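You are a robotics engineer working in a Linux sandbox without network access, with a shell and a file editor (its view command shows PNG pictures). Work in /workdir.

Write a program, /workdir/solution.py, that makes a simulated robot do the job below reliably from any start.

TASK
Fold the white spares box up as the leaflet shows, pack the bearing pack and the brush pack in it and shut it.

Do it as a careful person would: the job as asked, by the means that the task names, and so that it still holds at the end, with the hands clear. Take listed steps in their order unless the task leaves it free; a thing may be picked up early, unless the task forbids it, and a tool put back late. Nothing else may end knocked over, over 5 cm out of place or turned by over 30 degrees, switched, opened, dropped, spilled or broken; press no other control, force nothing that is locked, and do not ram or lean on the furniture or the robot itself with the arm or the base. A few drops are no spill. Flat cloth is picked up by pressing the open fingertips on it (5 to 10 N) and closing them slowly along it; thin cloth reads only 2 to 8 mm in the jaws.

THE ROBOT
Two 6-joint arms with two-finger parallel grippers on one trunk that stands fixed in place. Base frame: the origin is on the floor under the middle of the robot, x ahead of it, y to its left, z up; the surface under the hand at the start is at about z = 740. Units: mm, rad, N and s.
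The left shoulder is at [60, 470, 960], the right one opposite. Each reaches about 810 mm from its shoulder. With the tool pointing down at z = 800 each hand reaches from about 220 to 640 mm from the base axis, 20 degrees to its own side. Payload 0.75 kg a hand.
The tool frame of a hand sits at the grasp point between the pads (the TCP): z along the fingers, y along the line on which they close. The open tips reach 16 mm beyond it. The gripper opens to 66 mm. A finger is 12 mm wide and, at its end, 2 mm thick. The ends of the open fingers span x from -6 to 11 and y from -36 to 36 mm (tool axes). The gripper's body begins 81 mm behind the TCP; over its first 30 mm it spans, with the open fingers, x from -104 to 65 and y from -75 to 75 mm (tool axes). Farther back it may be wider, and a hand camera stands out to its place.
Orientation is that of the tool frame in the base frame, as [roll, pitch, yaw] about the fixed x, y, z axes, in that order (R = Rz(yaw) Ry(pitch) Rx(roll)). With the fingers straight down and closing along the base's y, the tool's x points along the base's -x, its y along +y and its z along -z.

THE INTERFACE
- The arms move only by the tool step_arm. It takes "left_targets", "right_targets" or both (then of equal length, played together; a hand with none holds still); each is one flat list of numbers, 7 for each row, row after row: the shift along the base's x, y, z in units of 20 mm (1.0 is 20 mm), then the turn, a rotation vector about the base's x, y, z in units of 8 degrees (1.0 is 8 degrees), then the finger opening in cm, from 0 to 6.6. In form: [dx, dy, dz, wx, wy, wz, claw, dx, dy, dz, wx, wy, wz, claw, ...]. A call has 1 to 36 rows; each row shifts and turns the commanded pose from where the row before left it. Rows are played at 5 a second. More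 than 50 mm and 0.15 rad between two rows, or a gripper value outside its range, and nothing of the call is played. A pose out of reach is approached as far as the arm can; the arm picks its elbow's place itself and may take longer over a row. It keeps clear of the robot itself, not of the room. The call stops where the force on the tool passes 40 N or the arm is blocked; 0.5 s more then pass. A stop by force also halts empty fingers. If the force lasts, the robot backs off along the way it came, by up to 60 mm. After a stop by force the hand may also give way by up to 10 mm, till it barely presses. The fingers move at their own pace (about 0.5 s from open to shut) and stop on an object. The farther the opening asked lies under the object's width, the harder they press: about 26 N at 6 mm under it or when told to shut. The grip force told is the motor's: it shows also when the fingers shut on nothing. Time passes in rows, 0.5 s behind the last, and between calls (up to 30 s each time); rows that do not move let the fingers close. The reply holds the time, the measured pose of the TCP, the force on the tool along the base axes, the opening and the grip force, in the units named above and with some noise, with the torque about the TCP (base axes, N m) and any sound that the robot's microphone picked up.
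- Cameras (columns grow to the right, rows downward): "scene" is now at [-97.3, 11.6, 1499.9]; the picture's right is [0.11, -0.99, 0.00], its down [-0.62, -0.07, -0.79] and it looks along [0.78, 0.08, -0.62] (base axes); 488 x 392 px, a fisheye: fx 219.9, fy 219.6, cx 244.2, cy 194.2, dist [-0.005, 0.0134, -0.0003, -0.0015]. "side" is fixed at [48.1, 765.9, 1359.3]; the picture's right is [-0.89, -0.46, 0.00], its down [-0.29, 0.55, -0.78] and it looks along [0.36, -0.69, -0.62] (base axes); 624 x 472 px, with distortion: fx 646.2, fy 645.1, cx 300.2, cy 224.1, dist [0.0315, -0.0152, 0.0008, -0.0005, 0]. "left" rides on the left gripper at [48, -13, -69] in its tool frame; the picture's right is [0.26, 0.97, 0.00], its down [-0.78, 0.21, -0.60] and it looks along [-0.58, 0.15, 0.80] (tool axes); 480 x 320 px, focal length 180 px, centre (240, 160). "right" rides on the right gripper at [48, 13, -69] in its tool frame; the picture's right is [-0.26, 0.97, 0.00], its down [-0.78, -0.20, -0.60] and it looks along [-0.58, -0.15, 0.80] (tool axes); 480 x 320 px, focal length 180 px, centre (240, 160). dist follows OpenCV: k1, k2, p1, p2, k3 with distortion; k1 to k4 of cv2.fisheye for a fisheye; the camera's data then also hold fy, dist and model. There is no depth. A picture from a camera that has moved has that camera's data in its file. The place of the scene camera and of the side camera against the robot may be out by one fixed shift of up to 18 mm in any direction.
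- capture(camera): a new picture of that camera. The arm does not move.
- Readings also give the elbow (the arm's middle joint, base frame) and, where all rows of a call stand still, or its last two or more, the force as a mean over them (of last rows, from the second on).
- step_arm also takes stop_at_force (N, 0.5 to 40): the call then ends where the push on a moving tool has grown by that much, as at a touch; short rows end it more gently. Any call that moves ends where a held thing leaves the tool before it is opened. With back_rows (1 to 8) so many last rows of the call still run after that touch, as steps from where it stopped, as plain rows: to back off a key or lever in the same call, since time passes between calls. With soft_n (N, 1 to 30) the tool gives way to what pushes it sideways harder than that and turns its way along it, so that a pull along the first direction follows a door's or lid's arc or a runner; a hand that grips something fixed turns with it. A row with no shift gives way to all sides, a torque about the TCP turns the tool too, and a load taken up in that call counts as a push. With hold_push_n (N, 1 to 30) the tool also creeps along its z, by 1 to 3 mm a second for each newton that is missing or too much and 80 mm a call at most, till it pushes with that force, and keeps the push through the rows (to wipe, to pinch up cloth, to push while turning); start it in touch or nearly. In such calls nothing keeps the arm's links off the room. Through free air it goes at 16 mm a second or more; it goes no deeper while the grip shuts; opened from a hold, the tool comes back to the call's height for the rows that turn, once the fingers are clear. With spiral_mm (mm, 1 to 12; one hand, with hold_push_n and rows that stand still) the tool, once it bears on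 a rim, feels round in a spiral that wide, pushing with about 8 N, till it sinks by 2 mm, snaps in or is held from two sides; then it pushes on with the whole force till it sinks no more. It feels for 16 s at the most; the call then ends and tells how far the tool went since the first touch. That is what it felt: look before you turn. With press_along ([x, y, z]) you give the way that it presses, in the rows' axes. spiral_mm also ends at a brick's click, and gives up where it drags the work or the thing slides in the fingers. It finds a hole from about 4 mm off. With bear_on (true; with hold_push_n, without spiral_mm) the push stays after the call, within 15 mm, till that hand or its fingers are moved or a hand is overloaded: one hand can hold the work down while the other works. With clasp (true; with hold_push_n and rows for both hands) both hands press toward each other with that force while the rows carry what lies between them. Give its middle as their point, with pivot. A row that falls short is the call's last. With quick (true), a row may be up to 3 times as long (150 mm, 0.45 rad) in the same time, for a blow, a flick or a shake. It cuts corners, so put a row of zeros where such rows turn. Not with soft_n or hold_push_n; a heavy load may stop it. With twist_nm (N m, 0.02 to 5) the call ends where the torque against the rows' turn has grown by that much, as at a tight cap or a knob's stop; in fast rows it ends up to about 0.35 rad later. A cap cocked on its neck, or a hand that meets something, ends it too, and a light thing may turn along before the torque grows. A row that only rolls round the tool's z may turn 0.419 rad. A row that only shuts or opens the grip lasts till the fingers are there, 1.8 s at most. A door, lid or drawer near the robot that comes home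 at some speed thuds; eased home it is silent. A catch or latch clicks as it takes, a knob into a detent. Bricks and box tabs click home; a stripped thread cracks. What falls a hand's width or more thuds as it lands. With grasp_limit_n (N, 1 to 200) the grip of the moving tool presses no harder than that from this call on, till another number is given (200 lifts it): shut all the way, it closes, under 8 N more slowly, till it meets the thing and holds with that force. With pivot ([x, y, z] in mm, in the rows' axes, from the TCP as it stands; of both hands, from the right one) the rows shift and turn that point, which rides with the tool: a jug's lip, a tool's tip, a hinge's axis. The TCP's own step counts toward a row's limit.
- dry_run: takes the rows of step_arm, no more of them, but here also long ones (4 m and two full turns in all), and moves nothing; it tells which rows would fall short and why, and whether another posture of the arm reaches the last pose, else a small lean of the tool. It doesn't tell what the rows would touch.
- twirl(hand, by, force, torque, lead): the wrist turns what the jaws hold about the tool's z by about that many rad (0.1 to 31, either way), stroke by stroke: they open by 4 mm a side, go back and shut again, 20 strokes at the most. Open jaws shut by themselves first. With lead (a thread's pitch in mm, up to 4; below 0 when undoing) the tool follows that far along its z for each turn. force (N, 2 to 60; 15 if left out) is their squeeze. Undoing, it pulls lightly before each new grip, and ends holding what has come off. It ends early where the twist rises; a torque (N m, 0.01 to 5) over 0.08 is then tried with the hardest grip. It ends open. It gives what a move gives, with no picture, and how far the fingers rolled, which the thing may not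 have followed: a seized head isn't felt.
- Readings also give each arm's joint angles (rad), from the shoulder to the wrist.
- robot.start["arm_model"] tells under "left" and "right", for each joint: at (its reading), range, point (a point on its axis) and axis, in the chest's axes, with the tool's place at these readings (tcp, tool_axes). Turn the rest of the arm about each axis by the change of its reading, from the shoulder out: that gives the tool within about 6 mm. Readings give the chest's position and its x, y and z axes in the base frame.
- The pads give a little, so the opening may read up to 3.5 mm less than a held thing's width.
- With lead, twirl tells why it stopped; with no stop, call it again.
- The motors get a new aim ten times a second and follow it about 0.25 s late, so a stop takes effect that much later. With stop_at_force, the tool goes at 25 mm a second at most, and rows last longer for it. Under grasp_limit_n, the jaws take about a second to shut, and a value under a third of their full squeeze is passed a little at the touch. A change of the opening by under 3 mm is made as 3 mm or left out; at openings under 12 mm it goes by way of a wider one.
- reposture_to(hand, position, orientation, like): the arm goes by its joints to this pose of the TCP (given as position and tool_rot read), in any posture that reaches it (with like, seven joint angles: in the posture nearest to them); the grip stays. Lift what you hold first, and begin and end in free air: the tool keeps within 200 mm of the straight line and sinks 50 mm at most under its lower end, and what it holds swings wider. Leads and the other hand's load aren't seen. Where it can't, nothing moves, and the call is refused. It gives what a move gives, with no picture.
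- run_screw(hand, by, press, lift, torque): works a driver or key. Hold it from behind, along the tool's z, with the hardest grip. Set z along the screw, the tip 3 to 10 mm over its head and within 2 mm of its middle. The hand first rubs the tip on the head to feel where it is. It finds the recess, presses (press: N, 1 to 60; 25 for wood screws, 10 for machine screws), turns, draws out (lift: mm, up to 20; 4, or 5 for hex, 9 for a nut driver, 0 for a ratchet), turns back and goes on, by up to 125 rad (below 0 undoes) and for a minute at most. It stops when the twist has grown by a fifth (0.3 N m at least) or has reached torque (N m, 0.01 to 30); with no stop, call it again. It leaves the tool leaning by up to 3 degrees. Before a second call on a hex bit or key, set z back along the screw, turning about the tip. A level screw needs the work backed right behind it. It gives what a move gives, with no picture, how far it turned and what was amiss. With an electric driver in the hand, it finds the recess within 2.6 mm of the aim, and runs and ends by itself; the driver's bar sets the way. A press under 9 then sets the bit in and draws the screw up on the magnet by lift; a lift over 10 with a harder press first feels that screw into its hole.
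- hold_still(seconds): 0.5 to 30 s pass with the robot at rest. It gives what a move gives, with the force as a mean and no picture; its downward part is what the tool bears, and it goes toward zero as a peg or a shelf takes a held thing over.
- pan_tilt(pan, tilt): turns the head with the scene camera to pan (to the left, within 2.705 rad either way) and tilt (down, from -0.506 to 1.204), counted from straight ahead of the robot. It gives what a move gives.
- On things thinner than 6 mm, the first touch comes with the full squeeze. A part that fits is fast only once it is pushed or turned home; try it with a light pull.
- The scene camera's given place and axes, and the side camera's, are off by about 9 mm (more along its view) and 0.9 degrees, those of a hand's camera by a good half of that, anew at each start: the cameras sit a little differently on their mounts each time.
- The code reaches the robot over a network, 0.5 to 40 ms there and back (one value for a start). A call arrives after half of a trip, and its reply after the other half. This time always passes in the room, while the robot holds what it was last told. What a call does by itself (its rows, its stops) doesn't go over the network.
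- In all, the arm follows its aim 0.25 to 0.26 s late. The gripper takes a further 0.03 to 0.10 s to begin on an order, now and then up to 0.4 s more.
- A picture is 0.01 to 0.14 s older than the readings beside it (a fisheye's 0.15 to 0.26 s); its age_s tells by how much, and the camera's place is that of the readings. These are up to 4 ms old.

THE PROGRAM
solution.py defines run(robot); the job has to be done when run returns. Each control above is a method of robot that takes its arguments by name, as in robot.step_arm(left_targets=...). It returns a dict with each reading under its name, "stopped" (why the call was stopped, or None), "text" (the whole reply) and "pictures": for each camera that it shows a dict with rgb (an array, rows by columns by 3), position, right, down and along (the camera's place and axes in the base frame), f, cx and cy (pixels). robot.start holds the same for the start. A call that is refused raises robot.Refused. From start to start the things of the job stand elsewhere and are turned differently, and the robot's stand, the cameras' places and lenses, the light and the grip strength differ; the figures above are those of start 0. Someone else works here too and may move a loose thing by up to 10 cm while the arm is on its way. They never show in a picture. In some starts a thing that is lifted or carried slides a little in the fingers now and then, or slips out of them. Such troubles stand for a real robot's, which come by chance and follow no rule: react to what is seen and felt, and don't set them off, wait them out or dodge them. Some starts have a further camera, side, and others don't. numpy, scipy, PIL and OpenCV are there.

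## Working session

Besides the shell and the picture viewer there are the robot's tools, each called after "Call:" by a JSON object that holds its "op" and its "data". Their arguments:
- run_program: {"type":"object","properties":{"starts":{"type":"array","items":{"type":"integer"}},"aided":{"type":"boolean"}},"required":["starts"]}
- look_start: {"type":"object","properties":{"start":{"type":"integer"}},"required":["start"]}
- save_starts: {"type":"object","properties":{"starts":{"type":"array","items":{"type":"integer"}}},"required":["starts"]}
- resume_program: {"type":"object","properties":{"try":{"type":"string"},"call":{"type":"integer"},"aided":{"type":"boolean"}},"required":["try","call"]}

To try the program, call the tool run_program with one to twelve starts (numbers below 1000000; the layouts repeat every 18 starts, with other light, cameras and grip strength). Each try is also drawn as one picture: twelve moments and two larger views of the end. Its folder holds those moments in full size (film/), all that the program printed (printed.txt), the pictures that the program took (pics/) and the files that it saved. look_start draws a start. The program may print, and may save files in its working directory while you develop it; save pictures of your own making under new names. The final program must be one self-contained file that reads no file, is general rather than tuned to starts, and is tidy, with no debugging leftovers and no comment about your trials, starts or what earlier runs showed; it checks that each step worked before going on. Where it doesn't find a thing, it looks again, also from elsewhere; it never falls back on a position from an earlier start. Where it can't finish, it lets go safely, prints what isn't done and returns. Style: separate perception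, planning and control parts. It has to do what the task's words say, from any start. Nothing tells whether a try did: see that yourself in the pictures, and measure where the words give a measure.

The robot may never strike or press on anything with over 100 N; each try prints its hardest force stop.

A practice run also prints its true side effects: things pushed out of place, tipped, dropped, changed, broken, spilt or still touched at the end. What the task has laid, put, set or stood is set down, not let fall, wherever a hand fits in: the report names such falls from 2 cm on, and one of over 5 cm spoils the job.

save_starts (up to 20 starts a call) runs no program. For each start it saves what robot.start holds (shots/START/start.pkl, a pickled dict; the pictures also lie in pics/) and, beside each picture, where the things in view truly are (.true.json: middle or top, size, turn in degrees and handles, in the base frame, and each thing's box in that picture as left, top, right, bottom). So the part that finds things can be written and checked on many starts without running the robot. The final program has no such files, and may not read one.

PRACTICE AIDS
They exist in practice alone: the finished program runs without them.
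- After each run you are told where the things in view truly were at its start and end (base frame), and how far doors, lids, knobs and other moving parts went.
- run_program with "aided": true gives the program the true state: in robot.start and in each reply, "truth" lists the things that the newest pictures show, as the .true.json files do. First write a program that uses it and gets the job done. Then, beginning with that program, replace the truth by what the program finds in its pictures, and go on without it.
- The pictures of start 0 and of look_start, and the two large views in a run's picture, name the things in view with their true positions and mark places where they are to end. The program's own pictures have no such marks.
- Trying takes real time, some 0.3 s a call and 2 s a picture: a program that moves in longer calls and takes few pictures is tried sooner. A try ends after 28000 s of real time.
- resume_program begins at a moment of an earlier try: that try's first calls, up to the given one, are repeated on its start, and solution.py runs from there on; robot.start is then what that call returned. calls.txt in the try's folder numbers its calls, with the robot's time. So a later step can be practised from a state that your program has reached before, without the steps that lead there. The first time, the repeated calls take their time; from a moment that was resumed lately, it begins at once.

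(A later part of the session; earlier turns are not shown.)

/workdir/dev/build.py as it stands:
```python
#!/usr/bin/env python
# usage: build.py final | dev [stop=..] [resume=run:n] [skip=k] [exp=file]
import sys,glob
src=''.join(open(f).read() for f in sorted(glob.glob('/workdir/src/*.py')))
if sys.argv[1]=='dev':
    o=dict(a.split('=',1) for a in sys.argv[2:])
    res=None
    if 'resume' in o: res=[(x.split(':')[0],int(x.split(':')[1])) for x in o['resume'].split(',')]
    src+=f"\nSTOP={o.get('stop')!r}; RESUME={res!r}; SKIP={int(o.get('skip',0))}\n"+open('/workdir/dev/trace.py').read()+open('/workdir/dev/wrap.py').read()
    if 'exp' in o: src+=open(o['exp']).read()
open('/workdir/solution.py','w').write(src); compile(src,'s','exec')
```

```bash
cd /workdir && grep -n -B12 -A4 '!! stopped' runs/070_start188/log.txt | sed -E 's/ (L|R|LF|RF|LB|RB|F|T|I)=-?[0-9]+(\/-?[0-9]+)?//g' | cut -c1-220; cat dev/trace.py | head -120
```

```text
120-#101 t158 r234       fit 166 5
121-#101 t158 r234       fit 168 6
122-#101 t158 r234   >> look  cpu0.5 (416.9,129.6,739.1,-1.4) err [ 1.9  2.2 -0.9  0.5]
123-#102 t160 r236 CHECKPOINT fold_side right side call 102
124-#102 t160 r236 -- lift right side
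125-#102 t160 r236 -- work 
126-#103 t163 r239      free  r tip[-103.1 -532.3  245.5] lag[0.6 0.  0.6] F[5. 1. 1.] w66.0 |  
127-#104 t166 r242      free  l tip[106.8  59.8  85.5] lag[-1.1  1.8  2.7] F[-8.  4. -1.] w66.0 |  
128-#105 t166 r243       fit 69 12
129-#105 t166 r243   >> confirm left cpu0.1 (413.3,130.9,739.1,-2.0) err [-1.7  3.5 -0.9 -0. ]
130-#106 t167 r244      free  l tip[107.3  59.1  22.9] lag[-0.7  1.1  0. ] F[2. 0. 2.] w66.0 |  
131-#107 t168 r245      free  l tip[104.5  59.4   7.8] lag[-3.4  1.4 -2.1] F[-7.  4.  4.] w65.7 |  
132:#108 t170 r247    !! stopped in row 3 (left hand): the force on the tool passed its limit at 40 N (the readings are from after the stop); the commanded pose is now the measured one
133-#108 t170 r247      TOUCH  l tip[108.6  56.7   5. ] lag[0. 0. 0.] F[-4.  2.  2.] w66.0 | STOPPED
134-#108 t170 r247   FAIL in work  : a move was stopped
135-#108 t170 r247 -- let_go 
136-#109 t170 r248      TOUCH  l tip[108.7  56.7   5.1] lag[ 0.1 -0.   0.1] F[-3.  1.  0.] w66.0 r tip[ -95.8 -535.4  245.1] lag[-0.6 -1.   0.2] F[ 0. -0.  1.] w66.0 | 
--
520-#423 t892 r1116      free  l tip[-81.9  25.3 107.7] lag[-0.4  0.3 -0.3] F[ 1. -0. -4.] w29.8 |  
521-#424 t894 r1119      free  l tip[-110.7   27.2  131.2] lag[-0.7 -2.8  1.2] F[ 1. -5. -3.] w0.0 |  
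522-#425 t896 r1121      free  l tip[-69.6 -42.3  87.1] lag[-1.6  2.7 -0.9] F[-2.  6.  0.] w0.0 |  
523-#426 t897 r1122      free  l tip[-62.8 -74.2  78.9] lag[0.4 1.1 1. ] F[-3.  8.  1.] w0.0 |  
524-#427 t898 r1125      TOUCH  r tip[ 40.4 -78.1  25.1] lag[-1.6  0.1 -0.9] F[-3. -4.  1.] w16.4 | B=1 
525-#428 t899 r1126      free  l tip[-59.2 -78.   70.5] lag[-0.5 -1.5  1.4] F[-3.  7.  2.] w0.0 |  
526-#429 t901 r1128      TOUCH  l tip[-57. -83.  68.] lag[-2.8 -5.3  7.5] F[-6.  7. 18.] w0.0 | B=-2 D=-1 
527-#430 t902 r1130      TOUCH  l tip[-55.8 -84.5  67.3] lag[-2.1 -6.7  7.8] F[-6.  8. 23.] w0.0 | B=-2 D=-1 
528-#431 t904 r1132      TOUCH  l tip[-54.8 -84.   66.5] lag[-1.5 -6.   7.9] F[-5. 10. 28.] w0.0 | B=-2 D=-1 
529-#432 t906 r1134      TOUCH  r tip[ 43.9 -82.9  22.2] lag[ 1.9 -4.7 -3.8] F[-1. -5. -0.] w8.4 | B=-2 D=-1 
530-#433 t908 r1136      TOUCH  r tip[ 44.1 -82.9  22.1] lag[ 2.1 -4.7 -3.9] F[ 2. -2.  2.] w9.0 | B=-2 D=-1 
531-#434 t909 r1137      TOUCH  r tip[ 41.9 -80.7  22.1] lag[-0.1 -2.5 -3.9] F[ 0. -2. -0.] w13.9 | B=-3 D=-2 
532:#436 t913 r1141    !! stopped in row 2 (right hand): the held thing left the tool; the commanded pose is now the measured one
533-#436 t913 r1141      free  l tip[-64.7 -70.6  73.6] lag[0. 0. 0.] F[-0.  1.  1.] w0.0 |  STOPPED
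534-#437 t914 r1142      free  l tip[-64.2 -70.   70.9] lag[-1.   2.3 -7. ] F[ 3. -9. -1.] w0.0 |  
535-#438 t916 r1144      TOUCH  r tip[ 40.1 -78.5  22.6] lag[-1.9 -0.3 -3.4] F[-2. -2. -0.] w8.7 | LW=1 
536-#439 t916 r1145      free  l tip[-59.6 -75.5  72.3] lag[-0.9 -1.9  3.2] F[-3.  6.  1.] w0.0 |  
--
657-#540 t1133 r1367 -- work 
658-#541 t1139 r1372      free  r tip[ -1.3  -1.  103.3] lag[-1.3 -1.   3.3] F[-5. -7.  1.] w66.0 |  
659-#542 t1139 r1372       fit 68 15
660-#542 t1139 r1372   >> confirm right cpu0.1 (385.2,45.3,739.1,-1.0) err [ 1.8  0.3 -0.9  0.2] B=41/41 D=3/2 K=28/28 LW=62/62
661-#543 t1141 r1373      free  r tip[-0.   0.8 22.7] lag[-0.   0.8  0.7] F[1. 1. 2.] w66.0 |  
662-#544 t1141 r1374      free  r tip[-0.5 -0.9  8.5] lag[-0.5 -0.9 -1.5] F[-4. -4.  1.] w66.0 |  
663-#545 t1142 r1375      TOUCH  r tip[ 1.1 -0.5  2.7] lag[ 1.1 -0.5 -2.3] F[-5. -6. 12.] w66.0 | B=41 LW=62 D=2 K=28 
664-#546 t1143 r1376      TOUCH  r tip[ 1.2 -0.5  2.6] lag[ 1.2 -0.5 -2.4] F[ 0. -1. 24.] w66.0 | B=41 LW=62 D=2 K=28 
665-#547 t1147 r1381      free  l tip[-93.3 269.1 161.6] lag[-1.8 -0.5 -2.4] F[-0. -1.  2.] w57.0 |  
666-#548 t1147 r1382       fit 16 3
667-#548 t1147 r1382   >> confirm left cpu0.1 (385.2,45.3,739.1,-1.0) err [ 1.8  0.1 -0.9  0.2] B=41/41 D=3/2 K=28/28 LW=62/62
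668-#549 t1148 r1384      free  l tip[-93.6 215.2 112.8] lag[-2.1  0.3  0. ] F[-0.  1.  2.] w57.0 |  
669:#550 t1154 r1393    !! stopped in row 22 (left hand): the held thing left the tool; the commanded pose is now the measured one
670-#550 t1154 r1393      TOUCH  l tip[-50.1 205.6 123.7] lag[0. 0. 0.] F[1. 1. 1.] w13.6 | B=41 LW=159 D=4 K=18 STOPPED
671-#551 t1154 r1394      TOUCH  l tip[-50.9 206.4 122.1] lag[-0.1  1.2 -0.9] F[ 5.  0. -2.] w13.6 | B=41 LW=159 D=4 K=20 
672-#553 t1167 r1409      TOUCH  l tip[-81.  208.4 119.1] lag[-1.6  0.2 -0.8] F[ 4. -1. -3.] w62.6 | B=41 LW=94 D=5 K=22 
673-#554 t1168 r1411      free  l tip[-79.5 261.4 169.7] lag[-0.1 -1.5 -1.4] F[ 0. -1. -4.] w62.6 |  
--
714-#587 t1251 r1482 -- work 
715-#589 t1260 r1489      free  r tip[ -0.2   1.1 103.6] lag[-0.2  1.1  3.6] F[-5. -6.  1.] w66.0 |  
716-#590 t1260 r1489       fit 71 28
717-#590 t1260 r1489   >> confirm right cpu0.1 (384.9,45.1,739.1,-0.5) err [ 2.3 -0.3 -0.9  0.5] B=39/41 D=3/1 K=22/22 LW=93/94 RW=60/61
718-#591 t1262 r1490      free  r tip[-0.8  0.1 23.4] lag[-0.8  0.1  1.4] F[1. 1. 1.] w66.0 |  
719-#592 t1262 r1490      free  r tip[-2.6 -2.9  6. ] lag[-2.6 -2.9 -4. ] F[-5. -6.  2.] w66.0 |  
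720-#593 t1263 r1491      TOUCH  r tip[-0.  -0.8  2.8] lag[-0.  -0.8 -2.2] F[-3. -6. 12.] w66.0 | B=40 LW=94 D=1 K=22 RW=61 
721-#594 t1264 r1492      TOUCH  r tip[-0.  -0.6  2.7] lag[-0.  -0.6 -2.3] F[ -6. -10.  26.] w66.0 | B=40 LW=94 D=1 K=22 RW=61 
722-#595 t1267 r1496      free  l tip[ 91.2 274.4 158.9] lag[-0.3  0.5  0.1] F[-5. -0.  1.] w58.9 |  
723-#596 t1267 r1497       fit 29 3
724-#596 t1267 r1497   >> confirm left cpu0.1 (384.9,45.1,739.1,-0.5) err [ 1.3 -0.9 -0.9  0.7] B=39/40 D=3/1 K=22/22 LW=93/94 RW=60/61
725-#597 t1268 r1498      free  l tip[ 89.9 217.9 109.2] lag[-1.6  0.1  0.1] F[0. 0. 1.] w58.9 |  
726:#598 t1274 r1505    !! stopped in row 22 (left hand): the held thing left the tool; the commanded pose is now the measured one
727-#598 t1274 r1505      TOUCH  l tip[ 54.  210.  119.8] lag[0. 0. 0.] F[-1. -0.  0.] w13.9 | B=40 LW=94 D=1 K=19 RW=160 STOPPED
728-#599 t1274 r1506      TOUCH  l tip[ 53.3 210.3 119.3] lag[ 2.5  1.7 -0.2] F[ 8.  0. -1.] w13.9 | B=40 LW=94 D=1 K=19 RW=160 
729-#601 t1287 r1518      TOUCH  l tip[ 78.9 211.  114.2] lag[-0.5 -0.5 -2.1] F[-5.  0.  2.] w61.1 | B=40 LW=94 D=3 K=22 RW=96 
730-#602 t1288 r1519      free  l tip[ 77.9 266.8 163.7] lag[-1.5 -0.7 -2.5] F[ 0.  0. -4.] w61.1 |  
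TRACE_REPORT=['look','confirm','calibrate_arms','locate_pack','find_blank','sight_blank','is_packed']
TRACE_SAVE=['clear_packs','fold_side','fold_ear','fold_front','fold_back_wall','fold_wing','fold_lid_flap','pack','shut']
TRACE_PLAIN=['lift','work','shift_box','let_go','carry_pack','hover_over_pack']
```

```bash
cd /workdir && cat src/d_planning.py
```

```text
# ------------------------------------------------------------------------------------------------
# Planning: manoeuvres, as lists of moves in the frame of the thing that is worked on
# ------------------------------------------------------------------------------------------------

DOWN = np.diag([-1.0, 1.0, -1.0])
RESTS = {"left": Waypoint(make_pose(DOWN, (300, 400, 1000)), push=np.zeros(3), by_joints=True, fixed=True),
         "right": Waypoint(make_pose(DOWN, (300, -400, 1000)), push=np.zeros(3), by_joints=True, fixed=True)}
CREASE_KEEPS = 0.595      # the share of a held fold that stays after the card has sprung back
CREASE_SECONDS = 8.0
FIRM, GENTLE = 200.0, 9.0
LOW_CARRY, HIGH_CARRY = 30.0, 75.0


class Move:
    """Waypoints for one hand or both, how to play them, and what has to hold after them."""

    free = False         # nothing is touched
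    squeeze = None       # the limit of the grip
    sliding = False      # the jaws slide along what they touch, so they may lose it
    hard = False         # the robot may cut the move short, as at a hard push; that does no harm
    when = None          # a test of the hands' readings; the move is left out if it fails
    exact = False        # the goal is insisted on
    trim = False         # the push is corrected by its reading
    wait = 0.0           # seconds to stay
    width = None         # the range that the opening has to be in
    lag = None           # how far the fingertips may fall short
    confirm = False      # the hand's camera checks that the box is still in its place

    def __init__(self, paths, **terms):
        self.paths = {side: path if isinstance(path, list) else [path] for side, path in paths.items()}
        vars(self).update(terms)


def by(side, path, **terms):
    return Move({side: path}, **terms)


def aim(tip, along, across, offset=0.0, flip=1, **terms):
    """The waypoint that has tip at offset from the middle between the fingertips, toward across."""
    pose = tip_pose(tip, along, np.multiply(across, flip, dtype=float))
    return Waypoint(pose @ make_pose(position=(0, -offset * flip, 0)), **terms)


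def shifted(point, shift, **terms):
    return Waypoint(make_pose(point.pose[:3, :3], point.pose[:3, 3] + shift), **terms)


def slanted(toward, angle_deg):
    """The direction that is turned from straight down toward a level one."""
    angle = np.radians(angle_deg)
    return np.sin(angle) * np.asarray(toward, float) - np.cos(angle) * Z


def approach(side, goal, grip, heights, way=Z, confirm=True):
    """Comes to the first height over a waypoint from anywhere, then sinks in stages."""
    hover = by(side, shifted(goal, way * heights[0], grip=grip, by_joints=True), free=True, confirm=confirm)
    return [hover] + [by(side, shifted(goal, way * height), free=True, lag=9) for height in heights[1:]]


def press_down(side, point, force):
    return [by(side, [point, Waypoint(push=-force / 2 * Z)], lag=9, trim=True),
            by(side, Waypoint(push=-force * Z, rows=2), trim=True)]


def leave(side, point, height=90.0, way=Z):
    return [by(side, [Waypoint(push=np.zeros(3)), shifted(point, way * height)], free=True)]


def pinch(side, width=None, squeeze=FIRM):
    return [by(side, [Waypoint(grip=0), Waypoint(rows=3)], squeeze=squeeze, width=width)]


def rest(side):
    return [by(side, RESTS[side], free=True)]


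def other(side):
    return SIDES[1 - SIDES.index(side)]


def pinned(side, spot, along, across, work, grip=0, force=16):
    """The work, done by one hand while the other presses the box onto the table."""
    tip = aim([*spot, 5], along, across)
    return (approach(side, tip, grip, (95, 17, 5)) + press_down(side, tip, force)
            + work + rest(other(side)) + leave(side, tip))


class Flap:
    """A flap that is lifted from the table: the hand for it, the place on its crease and the hand's lean."""

    def __init__(self, name, side, shift, lean_deg=0.0):
        panel = PANELS[name]
        self.name, self.side, self.lean_deg = name, side, lean_deg
        self.depth, self.inward = panel.depth, -panel.outward
        self.origin = panel.hinge * [1, 1, 0] + Y * shift

    def place(self, inward, height):
        return self.origin + inward * self.inward + height * Z


FLAPS = {flap.name: flap for flap in (
    Flap("left side", "left", 58, 15), Flap("right side", "left", 58, 22),
    Flap("inner wall", "right", 0), Flap("lid flap", "left", 0))}


def lift_flap(flap, flip, tilt_deg, top_deg):
    """Presses beside the crease with one finger, nips the flap's edge with the other and tilts it up."""
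    side, span = flap.side, min(66.0, flap.depth + 10)

    def nip(angle_deg, width, **terms):
        along = slanted(-flap.inward, angle_deg)
        return aim(flap.place(6.5, 4.5), along, flap.inward, width / 2, flip, **terms)

    level = nip(tilt_deg, span, rows=2)
    return approach(side, level, span, (80, 20, 7)) + press_down(side, level, 18) + [
        by(side, [nip(tilt_deg, span - 4, grip=span - 14, drag=-Z), Waypoint(rows=3)], squeeze=GENTLE),
        by(side, nip(tilt_deg + 4, span - 4, rows=8)),
        by(side, nip(top_deg, span - 4 - top_deg / 10, rows=10), wait=3),
        by(side, [nip(top_deg - 10, 66, grip=66, rows=4), nip(0, 66, rows=5)])] + leave(side, nip(0, 66))


def fold_flap(flap, flip, now_deg, top_deg):
    """Pushes a lifted flap over with the outer finger and keeps it there till the crease has set."""
    def behind(angle_deg, bias=3.0):
        cos, sin = np.cos(np.radians(angle_deg)), np.sin(np.radians(angle_deg))
        if angle_deg <= 90:
            inward, height = (bias - flap.depth) * cos - 1.5 * sin, max(flap.depth * sin - 17, 1)
        else:
            inward, height = (17 - flap.depth) * cos - 1.5 * sin, (flap.depth - 17) * sin - 1.5 * cos
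        return aim(flap.place(inward, height + 3.5), slanted(-Y, flap.lean_deg), flap.inward, -33, flip, speed=8)

    def arc(first, last, bias=3.0):
        return [behind(angle, bias) for angle in np.linspace(first, last, int(abs(last - first) / 8) + 2)]

    side, first = flap.side, min(max(now_deg - 8, 20), 75)
    back = arc(top_deg, min(CREASE_KEEPS * top_deg - 12, 75), -6)
    work = approach(side, shifted(behind(first), 4 * Z - 13 * flap.inward), 66, (85, 0)) + [
        by(side, arc(first, top_deg), exact=True, wait=CREASE_SECONDS), by(side, back)] + leave(side, back[-1])
    return pinned(other(side), (0, -65), (0.1, 0.8, -1), Y, work)


def on_panel(name, angles, spot, along, flip):
    """The waypoint that pinches a panel at a spot of the flat blank, with the fingers along it."""
    return Waypoint(panel_poses(angles)[name] @ tip_pose([*spot, BOARD / 2], [*along, 0], Z * flip))


def turn_panel(side, held, now_deg, top_deg, grip):
    """Pinches a panel, bends it over till the crease has set, and eases it back. held(angle) is the hand's pose."""
    def arc(first, last):
        return [held(angle) for angle in np.linspace(first, last, int(abs(last - first) / 7) + 2)[1:]]

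    eased_deg = CREASE_KEEPS * top_deg + 3
    taken, eased = held(now_deg), held(eased_deg)
    return approach(side, taken, grip, (80, 0), -taken.pose[:3, 2]) + pinch(side, (0.5, 6)) + [
        by(side, arc(now_deg, top_deg), wait=CREASE_SECONDS, width=(0.5, 6)), by(side, arc(top_deg, eased_deg)),
        by(side, Waypoint(grip=24, rows=3))] + leave(side, eased, 75, -eased.pose[:3, 2])


def turn_ear(name, flip, now_deg, top_deg):
    """Takes an ear from above and turns it into the box, far enough for it to stay square."""
    panel = PANELS[name]
    out, end = np.sign(panel.hinge[:2])
    side = "left" if end > 0 else "right"

    def held(angle_deg):
        return on_panel(name, {panel.parent: 87, name: angle_deg}, (115 * out, 118.3 * end), (-out, 0), flip)

    work = turn_panel(side, held, now_deg, top_deg, 36)
    return pinned(other(side), (0, -112 * end), (0.1, 0.5 * end, -1), Y, work)


ROLL_X = 42.0


def across_front(y, z, tilt_deg, offset, **terms):
    """A waypoint of the hand that works on the front wall; it leans forward by the tilt."""
    return aim((ROLL_X, y, z), slanted(Y, tilt_deg), Y, offset, **terms)


def raise_front_wall():
    """Slips the outer finger under the lifted inner wall and brings the front wall upright."""
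    def outer(y, z, tilt_deg):
        return across_front(y, z + 1.5, tilt_deg, -33, speed=8)

    push = [outer(-165, 5, 45), outer(-150, 12, 45), outer(-138, 22, 45), outer(-122, 36, 42),
            outer(-102, 44, 38), outer(-84, 45, 33)]
    return approach("right", outer(-213, 6, 45), 66, (85, 24, 4)) + [
        by("right", outer(-200, 6, 45), free=True), by("right", push, wait=5),
        by("right", [outer(-102, 44, 33), outer(-130, 45, 33)]), by("right", outer(-175, 115, 33), free=True)]


def roll_inner_wall(now):
    """One finger strokes the inner wall over the ears and down while the other backs the front wall."""
    def stroke(front, top, inner, out, high, push=(0, 0)):
        poses = panel_poses({"front wall": max(front, now["front wall"] - 5), "wall top": max(top, now["wall top"]),
                             "inner wall": max(inner, min(now["inner wall"] - 5, 95))})
        stroking = apply(poses["inner wall"], [0, -143.4 - out, -1.5])[1:]
        span = stroking - apply(poses["front wall"], [0, -81.6 - high, -1])[1:]
        tilt_deg, width = min(np.degrees(np.arctan2(span[1], span[0])), 60), np.linalg.norm(span)
        return across_front(*stroking, tilt_deg, width / 2, grip=width, speed=5, push=np.array([0, *push], float))

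    first = stroke(0, 0, 0, 34, 48)
    strokes = [
        [first, stroke(68, 3, 28, 38, 48), stroke(84, 8, 38, 42, 48), stroke(85, 12, 60, 44, 45)],
        [stroke(85, 13, 80, 45, 42), stroke(86, 14, 95, 46, 38, (0, -3))],
        [stroke(86, 15, 110, 46, 34, (-2, -7)), stroke(85, 20, 120, 46, 30, (-3, -10))],
        [stroke(83, 32, 122, 46, 26, (0, -9)), Waypoint(rows=8)],
        across_front(-64, 28, 0, 13, grip=26, push=-4 * Z, speed=5),
        across_front(-68, 28, 0, 9, grip=18, push=np.zeros(3), speed=5)]
    both_walls = [across_front(-78.2, 26, 0, 0, grip=0, rows=3), Waypoint(rows=6)]
    unjam = [across_front(-75, 14, -8, 0, grip=28, speed=6), Waypoint(grip=0), Waypoint(rows=6),
             across_front(-77, 14, 10, 0, rows=10), Waypoint(rows=3)]
    return (approach("right", first, first.grip, (60, 12), unit(Z / 2 - Y), confirm=False)
            + [by("right", path, sliding=True) for path in strokes]
            + [by("right", both_walls, sliding=True, squeeze=GENTLE)]
            + [by("right", unjam, sliding=True, when=lambda hands: hands["right"].width > 17)] * 3
            + [by("right", both_walls, sliding=True, width=(7.5, 17), lag=18)])


def press_tabs():
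    """Presses on the wall's top, while the right hand holds the walls together, till the tabs click."""
    def unlocked(side, path, **terms):
        return by(side, path, when=lambda hands: not hands.clicked, sliding=True, **terms)

    def squeezed(limit):
        return unlocked("right", Waypoint(grip=0, rows=6), squeeze=limit, hard=True)

    along = slanted(turn(-Z * 0.26) @ X, 28)
    aside = by("left", aim((-110, 30, 130), along, X, grip=0, by_joints=True), free=True)
    beside = by("left", aim((-68, -45, 88), along, X), free=True)
    moves = [aside, beside]
    for y in (-77.5, -74.5, -80.5):
        top = aim((-55, y, 62), along, X)
        moves += [unlocked("left", shifted(top, -along * 18, push=np.zeros(3)), free=True), squeezed(GENTLE),
                  unlocked("left", shifted(top, -along * 8), free=True)]
        moves += [unlocked("left", [shifted(top, along * force / 6, push=-force * Z, rows=3), Waypoint(rows=3)],
                           hard=True) for force in (10, 17, 23)]
        moves += [squeezed(FIRM), squeezed(GENTLE), unlocked("right", Waypoint(grip=12.5), hard=True, wait=2)]
    moves += [by("left", Waypoint(push=-17 * Z, rows=2), hard=True), by("right", Waypoint(grip=30, rows=3), hard=True),
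              by("left", Waypoint(push=-22 * Z, rows=2), hard=True, wait=4)]
    return moves + leave("left", aim((-55, -75, 62), along, X), 16, -along) + [beside, aside] + rest("left")


def close_front(now):
    """Raises the front wall, rolls the inner wall over and presses its tabs into the floor."""
    along = slanted(-Y, 25)
    clamp, loose = (aim((x, 25, 28), along, X) for x in (-81.5, -85.5))
    moves = approach("left", loose, 45, (90, 35, 0), -along) + [
        by("left", [clamp.changed(grip=0), Waypoint(rows=3)], squeeze=FIRM, width=(0.5, 6)),
        by("left", Waypoint(push=-12 * Z, rows=2))]
    if now["front wall"] < 32:
        moves += raise_front_wall()
        now = {**now, "front wall": 43}
    moves += roll_inner_wall(now)
    moves += [by("left", [Waypoint(push=np.zeros(3)), Waypoint(grip=30, rows=3)])] + leave("left", clamp, 80)
    moves += press_tabs() + [by("right", Waypoint(grip=66, rows=3))]
    return moves + leave("right", across_front(-78.2, 24, 0, 0))


def from_behind(y, z, rise_deg, **terms):
    return aim((0, y, z), slanted(-Y, 90 - rise_deg), X, **terms)


def on_lid(wall_deg, lid_deg, out=138.0, **terms):
    """The shut left fingers against the lid's outside, this far out from its crease."""
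    angles = {"back wall": wall_deg, "lid": lid_deg}
    pose = panel_poses(angles)["lid"]
    rise = np.interp(wall_deg + lid_deg, [33, 90, 130], [22, 40, 50])
    corner = 6 * np.sqrt(1 - (slanted(-Y, 90 - rise) @ pose[:3, 2]) ** 2)
    return from_behind(*apply(pose, (0, 136.5 + out, -corner))[1:], rise, **terms)


def behind_lid(wall_deg):
    """Brings the left fingers under a lid that slants up."""
    under = on_lid(max(wall_deg - 10, 13), 0)
    far = shifted(under, 55 * Y)
    return [by("left", from_behind(*(tip_of(far.pose)[1:] + [15, 100]), 50, grip=0, by_joints=True), free=True),
            by("left", far, free=True), by("left", shifted(under, 0), free=True)]


def on_lid_flap(wall_deg, lid_deg, flap_deg, pull=0.0, lean_deg=0.0, **terms):
    """The left jaws on the lid's flap, from its end. They pull the lid straight by this many mm."""
    angles = {"back wall": wall_deg, "lid": lid_deg, "lid flap": flap_deg}
    point = on_panel("lid flap", angles, (0, 312), (turn(Z * np.radians(lean_deg)) @ -Y)[:2], -1)
    return shifted(point, pull * slanted(Y, 90 + wall_deg + lid_deg), **terms)


def raise_back_wall(now):
    """Lifts the lid by its flap to break the back wall's crease, then stands the wall up from behind."""
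    def lifted(wall_deg, pull, **terms):
        return on_lid_flap(wall_deg, 0, 48 - wall_deg / 8, pull, **terms)

    work, wall = [], now["back wall"]
    if wall < 17:
        scoop, loose = shifted(lifted(wall, 0), 4 * Z), on_lid_flap(24, 0, 36, grip=30, rows=3)
        work += approach("left", shifted(scoop, 32 * Y), 44, (70, 0)) + [
            by("left", scoop.changed(speed=10)), by("left", lifted(wall, 0, grip=10, rows=3)), *pinch("left", (0.5, 6)),
            by("left", [lifted(angle, 3) for angle in np.linspace(wall, 62, 11)[1:]], wait=6),
< truncated lines 301-304 >
...inspace(wall - 3, 90, 10)] + [on_lid(90, 14)]
    down = [on_lid(angle, 0) for angle in (80, 65, 50, 34)]
    work += behind_lid(wall) + [by("left", up, wait=CREASE_SECONDS, lag=9), by("left", down),
                                by("left", [shifted(down[-1], 60 * Y), shifted(down[-1], 70 * Y + 110 * Z)], free=True)]
    return pinned("right", (0, 15), (0, 0.37, -1), X, work)


def steadied(work):
    """Work on the raised lid, while the open right fingers keep the box from tipping and turning."""
    return pinned("right", (0, 0), (0, 0.45, -1), X, work, 66, 18)


def turn_wing(name, now, flip, slant_deg):
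    """Takes a wing of the raised lid by its far corner and turns it up as far as there is room for the fingers."""
    out = np.sign(PANELS[name].hinge[0])
    along = (turn(-Z * out * np.radians(slant_deg)) @ -Y)[:2]

    def held(angle_deg):
        return on_panel(name, {**now, name: angle_deg}, [119 * out, 267] + 16 * along, along, flip)

    return steadied(turn_panel("left", held, now[name], 106, 40))


def crimp_wing(name, now, flip, top_deg):
    """Takes the lid and a wing that stands up between the jaws like a wedge, and squeezes the wing far over.

    The hand rolls along with the wing, so that the fingers don't slide and the box isn't pushed aside.
    """
    lid, out = panel_poses(now)["lid"], np.sign(PANELS[name].hinge[0])

    def astride(angle_deg):
        wedge = np.radians(180 - angle_deg)
        roll = min(wedge / 2, np.pi / 4)
        inward, across = (turn(Y * out * roll) @ axis for axis in (-out * X, Z))
        gap, lift = (np.interp(angle_deg, [40, 90], ends) for ends in ([14, 0], [-3, 3]))
        on_wing = np.array([(77 - 36 * np.cos(wedge)) * out, 255, 36 * np.sin(wedge) + BOARD / 2])
        width = (on_wing[2] + 4 * np.sin(roll) + gap) / np.cos(roll)
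        tip = on_wing + lift * Z - 9 * inward - width / 2 * across
        return Waypoint(lid @ tip_pose(tip, -Y, across * flip), grip=width, speed=5, rows=2)

    way = [astride(angle) for angle in (38, 60, *np.linspace(90, top_deg, 8))]
    return steadied(approach("left", way[0], way[0].grip, (75, 0), lid[:3, 1]) + [
        by("left", way[1:], hard=True), by("left", way[-1], sliding=True, wait=CREASE_SECONDS),
        by("left", way[-2:0:-1], sliding=True)] + leave("left", way[1], 75, lid[:3, 1]))


def turn_lid_flap(now, lean_deg, top_deg):
    """Turns the flap of the raised lid in, and brings the lid to a slant that suits the arm meanwhile."""
    def held(angle_deg):
        share = (angle_deg - now["lid flap"]) / (top_deg - now["lid flap"])
        return on_lid_flap(between(now["back wall"], 38, share), between(now["lid"], 1, share), angle_deg, 1, lean_deg)

    return steadied(turn_panel("left", held, now["lid flap"], top_deg, 40))


def shut_lid(now):
    """One hand lowers the lid; the other keeps the box from sliding, then steers the flap in behind the front wall."""
    def at(y, z, **terms):
        return aim((0, y, z), (0, 1, -0.6), Z, **terms)

    def on_flap(flap_deg):
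        pose = panel_poses({"back wall": 90, "lid": 61, "lid flap": flap_deg})["lid flap"]
        return at(*apply(pose, (0, 330, -1.5))[1:], speed=8)

    def lowered(lid_deg, **terms):
        return on_lid(90, lid_deg, 125, speed=8, **terms)

    wall = now["back wall"]
    moves = behind_lid(wall) + [
        by("right", at(-130, 130, grip=0, by_joints=True), free=True),
        by("right", at(-105, 48), free=True), by("right", at(-85.5, 44, speed=8), free=True),
        by("left", [on_lid(angle, 8, 130, speed=15) for angle in np.linspace(wall - 3, 90, 7)], lag=9),
        by("left", [lowered(angle) for angle in (15, 28, 40, 46)], lag=7),
        by("left", [lowered(angle) for angle in (52, 57, 61)], lag=7, wait=3),
        by("right", [at(-125, 60), at(-130, 130)], free=True), by("right", on_flap(42), free=True),
        by("right", [on_flap(angle) for angle in (60, 75, 90, 105)])]
    moves += [Move({"left": lowered(angle), "right": at(y, z, speed=6)})
              for angle, y, z in ((67, -58, 78), (72, -55, 68), (75, -50, 67), (80, -58, 66))]
    moves += [by("right", [at(-95, 68), at(-130, 100)], free=True)] + rest("right")
    home = [lowered(85), lowered(90.5, push=-4 * Z), Waypoint(rows=3)]
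    return moves + [by("left", home, wait=CREASE_SECONDS)] + leave("left", lowered(90))


def press_lid(side, flip):
    tip = aim((0, -50, 58), slanted(Y if side == "right" else -Y, 15), X, flip=flip)
    return approach(side, tip, 0, (90, 30)) + [
        by(side, [tip.changed(speed=5), Waypoint(push=-5 * Z, rows=3)], wait=CREASE_SECONDS)] + leave(side, tip)


def slide_blank(side, spot, flip, motion):
    """Presses on the flat blank with the open fingertips and drags it by a motion of its frame."""
    start = aim([*spot, 4.5], -Z, X, flip=flip)
    end = Waypoint(motion @ start.pose, speed=8)
    way = end.pose[:3, 3] - start.pose[:3, 3] + 1e-3 * X
    end = end.changed(push=5 * unit(way) - 12 * Z, drag=unit(way) - Z / 2)
    return approach(side, start, 66, (80, 16, 5)) + press_down(side, start, 12) + [by(side, end)] + leave(side, end)


def carry_box(side, spot, flip, motion):
    """Takes the box by a side wall and draws it over the table by a motion of its frame."""
    held, loose = (aim((x, spot[1], 30), -Z, X, flip=flip) for x in (spot[0], spot[0] * 1.03))
    end = Waypoint(motion @ held.pose, speed=12)
    return approach(side, loose, 40, (80, 0)) + [
        by(side, [held.changed(grip=0), Waypoint(rows=3)], squeeze=FIRM, width=(0.5, 6)),
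        by(side, shifted(end, Z, speed=12), width=(0.5, 6)),
        by(side, end.changed(grip=34, rows=3))] + leave(side, end, 80)


def over_pack(pose, hold, height, **terms):
    """The right hand over a pack. The hold is the tool's lean along the pack, and its flip."""
    lean_deg, flip = hold
    return aim(pose[:3, 3] + height * Z, slanted(pose[:3, 0], lean_deg), pose[:3, 1], flip=flip, **terms)


def hover_over(pose, hold):
    grasp = over_pack(pose, hold, 7)
    return [by("right", shifted(grasp, -133 * grasp.pose[:3, 2], grip=66, by_joints=True), free=True)]


def holding(name):
    """The range of openings at which the jaws hold a pack."""
    return PACK_SIZES[name][1] - 5, PACK_SIZES[name][1] + 3


def set_pack(name, way, end, hold, height):
    """Carries a pack along a way, then to a height over its end, and sets it down there."""
    release = over_pack(end, hold, 6.5)
    return [by("right", way + [shifted(release, height * Z)], free=True, width=holding(name)),
            by("right", shifted(release, 20 * Z, speed=20), free=True, width=holding(name), lag=9),
            by("right", release.changed(speed=7)),
            by("right", Waypoint(grip=PACK_SIZES[name][1] + 7, rows=2))] + leave("right", release, 110)


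def move_pack(name, start, end, hold, height):
    """Takes a pack by its long sides, carries it low, lifts it to a height near its end and sets it down."""
    grasp = over_pack(start, hold, 7)
    step = step_between(grasp.pose, over_pack(end, hold, 7).pose)
    near = Waypoint(nudged(grasp.pose, step * max(1 - 200 / np.linalg.norm(step[:3]), 0)))
    return [by("right", shifted(grasp, -30 * grasp.pose[:3, 2]), free=True, lag=9),
            by("right", grasp.changed(speed=7), free=True, lag=9), *pinch("right", holding(name)),
            by("right", shifted(grasp, LOW_CARRY * Z, speed=15), free=True, width=holding(name)),
            *set_pack(name, [shifted(near, LOW_CARRY * Z), shifted(near, height * Z)], end, hold, height)]


# ------------------------------------------------------------------------------------------------
# Planning: whether a manoeuvre can be done, where to do it, and where to look from
# ------------------------------------------------------------------------------------------------

STAND = np.array([[[-300, -700, 780], [190, 700, 830]],
                  *([shoulder - [60, 60, 130], shoulder + [60, 60, 60]] for shoulder in SHOULDERS.values())])
LONGEST_REACH = 596.0


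class Planner:
    """Tries manoeuvres out on the model. A margin is in mm, or in hundredths of a rad for a joint."""

    def __init__(self, hands):
        self.hands, self.table = hands, None

    def joint_margin(self, side, q):
        reach = np.linalg.norm(arm_chain(side, q)[2][3] - SHOULDERS[side])
        travel = np.minimum(q - JOINT_LOW, JOINT_HIGH - q).min()
        return min(LONGEST_REACH - reach, 100 * travel - 8, 100 * abs(q[4]) - 30)

    def hand(self, side, q, grip):
        """The tool's pose, the hand's blocks, points on them, and points along the forearm."""
        pose, _, joints = arm_chain(side, q + self.hands[side].calibration[:6])
        blocks = hand_blocks(side, grip)
        forearm = joints[2] + np.linspace(0, 1, 12)[:, None] * (joints[3] - joints[2])
        return pose, blocks, apply(pose, block_points(blocks)).reshape(-1, 3), forearm

    def room_margin(self, hand):
        _, _, points, forearm = hand
        margins = [outside_blocks(STAND, points).min() - 10, outside_blocks(STAND, forearm).min() - 40]
        return min(*margins, self.table.room_behind(points - 0.6 * (points[:, 2:] - TABLE_Z) * X) - 10)

    @staticmethod
    def gap_between(first, second):
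        if np.linalg.norm(first[0][:3, 3] - second[0][:3, 3]) > 420:
            return np.inf
        gaps = []
        for (pose, blocks, _, _), (_, _, points, forearm) in ((first, second), (second, first)):
            gaps += [outside_blocks(blocks, apply(inverse(pose), points)).min(),
                     outside_blocks(blocks, apply(inverse(pose), forearm)).min() - 58]
        return min(gaps)

    def margin(self, moves, frame, enough=0.0):
        """The least margin of the moves, played from the rests; gives up once it is under enough."""
        state = {side: (self.hands[side].joints_for(RESTS[side].pose), 66.0) for side in SIDES}
        least, stages = np.inf, []
        for move in moves:
            for side, path in move.paths.items():
                for point in path:
                    first, grip = state[side]
                    q = first if point.pose is None else self.hands[side].joints_for(
                        point.placed(frame).pose, None if point.by_joints else first)
                    if q is None or not point.by_joints and np.abs(q - first).max() > 2:
                        return -np.inf
                    least = min(least, self.joint_margin(side, q))
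                    if point.push is not None and point.push[2] < -5:
                        least = min(least, tip_of(tool_pose(side, q))[0] - self.table.near - 12)
                    if least < enough:
                        return least
                    for share in (0.15, 0.4, 0.7, 0.85, 1) if point.by_joints else (1,):
                        state[side] = (between(first, q, share), grip if point.grip is None else point.grip)
                        stages.append((side, dict(state)))
        for side, state in stages:
            moving, still = (self.hand(name, *state[name]) for name in (side, other(side)))
            least = min(least, self.room_margin(moving), self.gap_between(moving, still) - 4)
            if least < enough:
                break
        return least

    def choose(self, variants, frame, enough=0.0):
        """The first of these manoeuvres that has enough margin, or None."""
        return next((moves for moves in variants if self.margin(moves, frame, enough) >= enough), None)

    def pack_hold(self, name, start, ends, height):
        """The most upright way to hold a pack that reaches one of the ends, and that end."""
        for enough in (10.0, 0.0):
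            for lean_deg, end, flip in itertools.product((0, 8, -8, 16, -16, 24, -24, 32, -32), ends, (1, -1)):
                hold, end = (lean_deg, flip), turned_like(end, start)
                moves = hover_over(start, hold) + move_pack(name, start, end, hold, height)
                if self.margin(moves, np.eye(4), enough) >= enough:
                    return hold, end
        raise Failure(f"the {name} is out of reach")

    def stands_well(self, box, needs, spare=0.0):
        """Whether the box is on the table with these points of it, and clear of what stands there."""
        support = apply(box.pose, [(*point, 0) for point in [(-55, -80), (-55, 80), *needs]])
        return (support[:, 0].min() >= self.table.near + spare
                and self.table.room_behind(np.vstack(box.corners())) >= 10 + spare)

    def station(self, variants, box, wish, needs, yaws_deg):
        """The box's pose nearest to the wished place at which one of the manoeuvres goes with ease."""
        shifts = sorted(itertools.product(range(-30, 136, 15), range(-120, 121, 15), yaws_deg),
                        key=lambda s: s[0] ** 2 + s[1] ** 2 + (3 * (s[2] - yaws_deg[0])) ** 2)
        for enough in (8.0, 3.0):
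            for x, y, yaw_deg in shifts:
                pose = flat_pose(wish[0] + x, wish[1] + y, np.radians(yaw_deg), box.pose[2, 3])
                if self.stands_well(Box(pose, box.angles), needs, enough) and self.choose(variants, pose, enough):
                    return pose
        return None

    def viewpoints(self, side, distances, leans_deg, rolls_deg, focus, swing_deg=0.0):
        """Tool poses whose camera has the focus in the middle of what the fingers leave free."""
        heading = np.arctan2(*(focus - SHOULDERS[side])[1::-1])
        sight = CAMERA_MOUNTS[side][:3, :3] @ unit([0, -85, 180])
        for distance, lean, roll in itertools.product(distances, leans_deg, rolls_deg):
            rotation = (turn(Z * heading) @ turn(-Y * np.radians(lean)) @ turn(X * np.radians(swing_deg))
                        @ turn(Z * np.radians(roll)) @ DOWN)
            yield make_pose(rotation, focus - rotation @ (CAMERA_MOUNTS[side][:3, 3] + distance * sight))

    def good_viewpoints(self, choices, box, targets):
        """The safe ones of these (side, tool pose); first those that best show the targets against the table."""
        def worth(choice):
            camera = choice[1] @ CAMERA_MOUNTS[choice[0]]
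            local, backed = apply(inverse(camera), targets), self.table.is_free(onto_table(camera, targets))
            across, down = (local[:, :2] / np.maximum(local[:, 2:], 1) * 180).T
            free = (np.abs(across) < 230) & (down > -152) & (down < np.interp(np.abs(across), [70, 170], [-28, 5]))
            return (free * (0.5 + backed) / np.linalg.norm(local, axis=1) ** 0.5).sum()

        rim = box.rim_points()
        for side, pose in sorted(choices, key=worth, reverse=True):
            q = self.hands[side].joints_for(pose)
            if q is not None and self.joint_margin(side, q) > 5:
                hand = self.hand(side, q, 66)
                if self.room_margin(hand) > 20 and outside_blocks(hand[1], apply(inverse(pose), rim)).min() > 45 \
                        and tip_of(pose)[2] > TABLE_Z + 65:
                    yield side, pose
```

```bash
cd /workdir && python dev/build.py final && cmp solution.py tmp/final_v3.py && echo same
```

```text
same
```

Call:
{"op": "run_program", "data": {"starts": [214,215,216,217,218,219,220,221,222,223,224,225]}}

```text
start 214: the program ran to its end; ended at 1407 s after 634 calls; force stops 0; side effects: none; picture: runs/074_start214/film.png
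truly, at the start (base frame, mm): white spares box middle [426.0, 77.0, 741.0], turned 8.0 degrees; bearing pack middle [291.0, -228.0, 748.0], turned -30.0 degrees; white spares box inside top [426.0, 79.0, 743.0], turned 8.0 degrees; brush pack middle [411.0, -244.0, 748.0], turned -20.0 degrees; white spares box left side middle [318.0, 61.0, 741.0], turned to -0.0 degrees (shut 90.0, open 0.0); white spares box left back ear middle [302.0, 168.0, 741.0], turned to 0.0 degrees (shut 90.0, open 0.0); white spares box left front ear middle [334.0, -45.0, 741.0], turned to -0.0 degrees (shut 90.0, open 0.0); white spares box back wall middle [410.0, 185.0, 741.0], turned to -0.0 degrees (shut 90.0, open 0.0); white spares box front wall middle [442.0, -31.0, 741.0], turned to -0.0 degrees (shut 90.0, open 0.0); white spares box wall top middle [446.0, -62.0, 741.0], turned to -0.0 degrees (shut 90.0, open 0.0); white spares box right side middle [534.0, 93.0, 741.0], turned to -0.0 degrees (shut 90.0, open 0.0); white spares box inner wall middle [451.0, -92.0, 741.0], turned to -0.0 degrees (shut 90.0, open 0.0); white spares box left lid wing middle [297.0, 277.0, 741.0], turned to 0.0 degrees (shut 90.0, open 0.0); white spares box right back ear middle [518.0, 199.0, 741.0], turned to 0.0 degrees (shut 90.0, open 0.0); white spares box lid middle [395.0, 288.0, 741.0], turned to 0.0 degrees (shut 90.0, open 0.0); white spares box right front ear middle [549.0, -13.0, 741.0], turned to -0.0 degrees (shut 90.0, open 0.0)
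truly, at the end (base frame, mm): white spares box middle [384.0, -23.0, 741.0], turned 0.0 degrees; bearing pack middle [386.0, -46.0, 751.0], turned 0.0 degrees; white spares box inside top [384.0, -21.0, 743.0], turned 0.0 degrees; brush pack middle [381.0, 15.0, 751.0], turned -1.0 degrees; white spares box wall top middle [384.0, -101.0, 797.0], turned to 88.8 degrees (shut 90.0, open 0.0); white spares box left front ear middle [331.0, -101.0, 769.0], turned to 89.6 degrees (shut 90.0, open 0.0); white spares box front wall middle [384.0, -105.0, 769.0], turned to 89.5 degrees (shut 90.0, open 0.0); white spares box inner wall middle [384.0, -98.0, 769.0], turned to 90.4 degrees (shut 90.0, open 0.0); white spares box lid flap middle [384.0, -93.0, 769.0], turned to 85.8 degrees (shut 90.0, open 0.0); white spares box right front ear middle [436.0, -102.0, 769.0], turned to 89.6 degrees (shut 90.0, open 0.0); white spares box left back ear middle [332.0, 56.0, 769.0], turned to 90.0 degrees (shut 90.0, open 0.0); white spares box back wall middle [385.0, 60.0, 769.0], turned to 87.9 degrees (shut 90.0, open 0.0); white spares box right back ear middle [437.0, 55.0, 769.0], turned to 89.9 degrees (shut 90.0, open 0.0); white spares box left side middle [302.0, -22.0, 769.0], turned to 89.7 degrees (shut 90.0, open 0.0); leaflet middle [693.0, 247.0, 873.0], turned -82.0 degrees; white spares box lid middle [384.0, -16.0, 794.0], turned to 94.0 degrees (shut 90.0, open 0.0)
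truly, parts that move: white spares box left side turns from 90 (shut) to 0 (open) degrees: -0 at the start, -0 to 144.5 on the way, 89.7 at the end; white spares box left back ear turns from 90 (shut) to 0 (open) degrees: 0 at the start, -22.7 to 152.9 on the way, 90 at the end; white spares box left front ear turns from 90 (shut) to 0 (open) degrees: -0 at the start, -22.7 to 149.3 on the way, 89.6 at the end; white spares box back wall turns from 90 (shut) to 0 (open) degrees: -0 at the start, -2.3 to 90.5 on the way, 87.9 at the end; white spares box front wall turns from 90 (shut) to 0 (open) degrees: -0 at the start, -0.2 to 90.5 on the way, 89.5 at the end; white spares box wall top turns from 90 (shut) to 0 (open) degrees: -0 at the start, -0 to 91 on the way, 88.8 at the end; white spares box right side turns from 90 (shut) to 0 (open) degrees: -0 at the start, -0 to 144.8 on the way, 89.7 at the end; white spares box inner wall turns from 90 (shut) to 0 (open) degrees: -0 at the start, -0 to 138.4 on the way, 90.4 at the end
The box is folded, packed and shut.

start 215: the program ran to its end; ended at 1257 s after 609 calls; force stops 0; side effects: none; picture: runs/074_start215/film.png
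truly, at the start (base frame, mm): white spares box middle [420.0, 94.0, 741.0], turned -4.0 degrees; bearing pack middle [381.0, -154.0, 748.0], turned -23.0 degrees; white spares box inside top [420.0, 96.0, 743.0], turned -4.0 degrees; brush pack middle [567.0, -208.0, 748.0], turned -25.0 degrees; white spares box left side middle [311.0, 101.0, 741.0], turned to -0.0 degrees (shut 90.0, open 0.0); white spares box left front ear middle [305.0, -6.0, 741.0], turned to -0.0 degrees (shut 90.0, open 0.0); white spares box left back ear middle [318.0, 208.0, 741.0], turned to 0.0 degrees (shut 90.0, open 0.0); white spares box front wall middle [413.0, -15.0, 741.0], turned to -0.0 degrees (shut 90.0, open 0.0); white spares box back wall middle [427.0, 203.0, 741.0], turned to -0.0 degrees (shut 90.0, open 0.0); white spares box wall top middle [411.0, -46.0, 741.0], turned to -0.0 degrees (shut 90.0, open 0.0); white spares box inner wall middle [409.0, -76.0, 741.0], turned to -0.0 degrees (shut 90.0, open 0.0); white spares box right side middle [529.0, 88.0, 741.0], turned to -0.0 degrees (shut 90.0, open 0.0); white spares box right front ear middle [522.0, -20.0, 741.0], turned to -0.0 degrees (shut 90.0, open 0.0); white spares box left lid wing middle [335.0, 316.0, 741.0], turned to 0.0 degrees (shut 90.0, open 0.0); white spares box right back ear middle [535.0, 195.0, 741.0], turned to 0.0 degrees (shut 90.0, open 0.0); white spares box lid middle [433.0, 307.0, 741.0], turned to 0.0 degrees (shut 90.0, open 0.0)
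truly, at the end (base frame, mm): white spares box middle [380.0, -28.0, 741.0], turned -1.0 degrees; bearing pack middle [375.0, -53.0, 751.0], turned 1.0 degrees; white spares box inside top [380.0, -27.0, 743.0], turned -1.0 degrees; brush pack middle [373.0, 7.0, 751.0], turned 0.0 degrees; white spares box wall top middle [379.0, -107.0, 796.0], turned to 90.8 degrees (shut 90.0, open 0.0); white spares box left front ear middle [327.0, -106.0, 769.0], turned to 89.6 degrees (shut 90.0, open 0.0); white spares box front wall middle [379.0, -110.0, 769.0], turned to 89.5 degrees (shut 90.0, open 0.0); white spares box inner wall middle [379.0, -103.0, 769.0], turned to 88.5 degrees (shut 90.0, open 0.0); white spares box lid flap middle [379.0, -99.0, 771.0], turned to 86.5 degrees (shut 90.0, open 0.0); white spares box right front ear middle [431.0, -107.0, 769.0], turned to 89.6 degrees (shut 90.0, open 0.0); white spares box left back ear middle [329.0, 51.0, 769.0], turned to 89.5 degrees (shut 90.0, open 0.0); white spares box back wall middle [381.0, 54.0, 769.0], turned to 87.8 degrees (shut 90.0, open 0.0); white spares box lid middle [380.0, -21.0, 795.0], turned to 93.3 degrees (shut 90.0, open 0.0); white spares box left side middle [299.0, -27.0, 769.0], turned to 90.6 degrees (shut 90.0, open 0.0); white spares box left lid wing middle [305.0, -23.0, 774.0], turned to 95.0 degrees (shut 90.0, open 0.0); white spares box right back ear middle [433.0, 49.0, 769.0], turned to 89.6 degrees (shut 90.0, open 0.0)
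truly, parts that move: white spares box left side turns from 90 (shut) to 0 (open) degrees: -0 at the start, -0 to 146.6 on the way, 90.6 at the end; white spares box left front ear turns from 90 (shut) to 0 (open) degrees: -0 at the start, -27.9 to 149.8 on the way, 89.6 at the end; white spares box left back ear turns from 90 (shut) to 0 (open) degrees: 0 at the start, -27.9 to 150 on the way, 89.5 at the end; white spares box front wall turns from 90 (shut) to 0 (open) degrees: -0 at the start, -1 to 90.5 on the way, 89.5 at the end; white spares box back wall turns from 90 (shut) to 0 (open) degrees: -0 at the start, -1.8 to 90.5 on the way, 87.8 at the end; white spares box wall top turns from 90 (shut) to 0 (open) degrees: -0 at the start, -0 to 92.5 on the way, 90.8 at the end; white spares box inner wall turns from 90 (shut) to 0 (open) degrees: -0 at the start, -0 to 131.4 on the way, 88.5 at the end; white spares box right side turns from 90 (shut) to 0 (open) degrees: -0 at the start, -0 to 146.1 on the way, 89.7 at the end
The box is folded, packed and shut.

start 216: the program ran to its end; ended at 1333 s after 622 calls; force stops 0; side effects: none; picture: runs/074_start216/film.png
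truly, at the start (base frame, mm): white spares box middle [426.0, 119.0, 741.0], turned -10.0 degrees; bearing pack middle [370.0, -135.0, 748.0], turned -9.0 degrees; white spares box inside top [427.0, 121.0, 743.0], turned -10.0 degrees; brush pack middle [488.0, -161.0, 748.0], turned -16.0 degrees; white spares box left side middle [319.0, 138.0, 741.0], turned to -0.0 degrees (shut 90.0, open 0.0); white spares box left back ear middle [338.0, 244.0, 741.0], turned to 0.0 degrees (shut 90.0, open 0.0); white spares box left front ear middle [300.0, 32.0, 741.0], turned to -0.0 degrees (shut 90.0, open 0.0); white spares box back wall middle [445.0, 227.0, 741.0], turned to -0.0 degrees (shut 90.0, open 0.0); white spares box front wall middle [407.0, 11.0, 741.0], turned to -0.0 degrees (shut 90.0, open 0.0); white spares box inner wall middle [396.0, -49.0, 741.0], turned to -0.0 degrees (shut 90.0, open 0.0); white spares box wall top middle [402.0, -19.0, 741.0], turned to -0.0 degrees (shut 90.0, open 0.0); white spares box right side middle [534.0, 100.0, 741.0], turned to -0.0 degrees (shut 90.0, open 0.0); white spares box left lid wing middle [367.0, 349.0, 741.0], turned to 0.0 degrees (shut 90.0, open 0.0); white spares box lid middle [463.0, 329.0, 741.0], turned to 0.0 degrees (shut 90.0, open 0.0); white spares box right back ear middle [552.0, 206.0, 741.0], turned to 0.0 degrees (shut 90.0, open 0.0); white spares box right front ear middle [515.0, -6.0, 741.0], turned to -0.0 degrees (shut 90.0, open 0.0)
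truly, at the end (base frame, mm): white spares box middle [389.0, -19.0, 741.0], turned 0.0 degrees; bearing pack middle [389.0, -40.0, 751.0], turned 1.0 degrees; white spares box inside top [389.0, -17.0, 743.0], turned 0.0 degrees; brush pack middle [381.0, 20.0, 751.0], turned 1.0 degrees; white spares box wall top middle [389.0, -97.0, 797.0], turned to 89.3 degrees (shut 90.0, open 0.0); white spares box left front ear middle [337.0, -98.0, 769.0], turned to 89.6 degrees (shut 90.0, open 0.0); white spares box front wall middle [389.0, -101.0, 769.0], turned to 89.5 degrees (shut 90.0, open 0.0); white spares box inner wall middle [389.0, -93.0, 769.0], turned to 90.0 degrees (shut 90.0, open 0.0); white spares box lid flap middle [389.0, -89.0, 768.0], turned to 85.7 degrees (shut 90.0, open 0.0); white spares box right front ear middle [442.0, -97.0, 769.0], turned to 89.6 degrees (shut 90.0, open 0.0); white spares box left back ear middle [336.0, 59.0, 769.0], turned to 89.5 degrees (shut 90.0, open 0.0); white spares box back wall middle [388.0, 64.0, 769.0], turned to 87.8 degrees (shut 90.0, open 0.0); white spares box right back ear middle [441.0, 60.0, 769.0], turned to 89.5 degrees (shut 90.0, open 0.0); white spares box left side middle [307.0, -19.0, 769.0], turned to 89.7 degrees (shut 90.0, open 0.0); white spares box left lid wing middle [313.0, -15.0, 772.0], turned to 92.8 degrees (shut 90.0, open 0.0); white spares box lid middle [389.0, -12.0, 794.0], turned to 94.2 degrees (shut 90.0, open 0.0)
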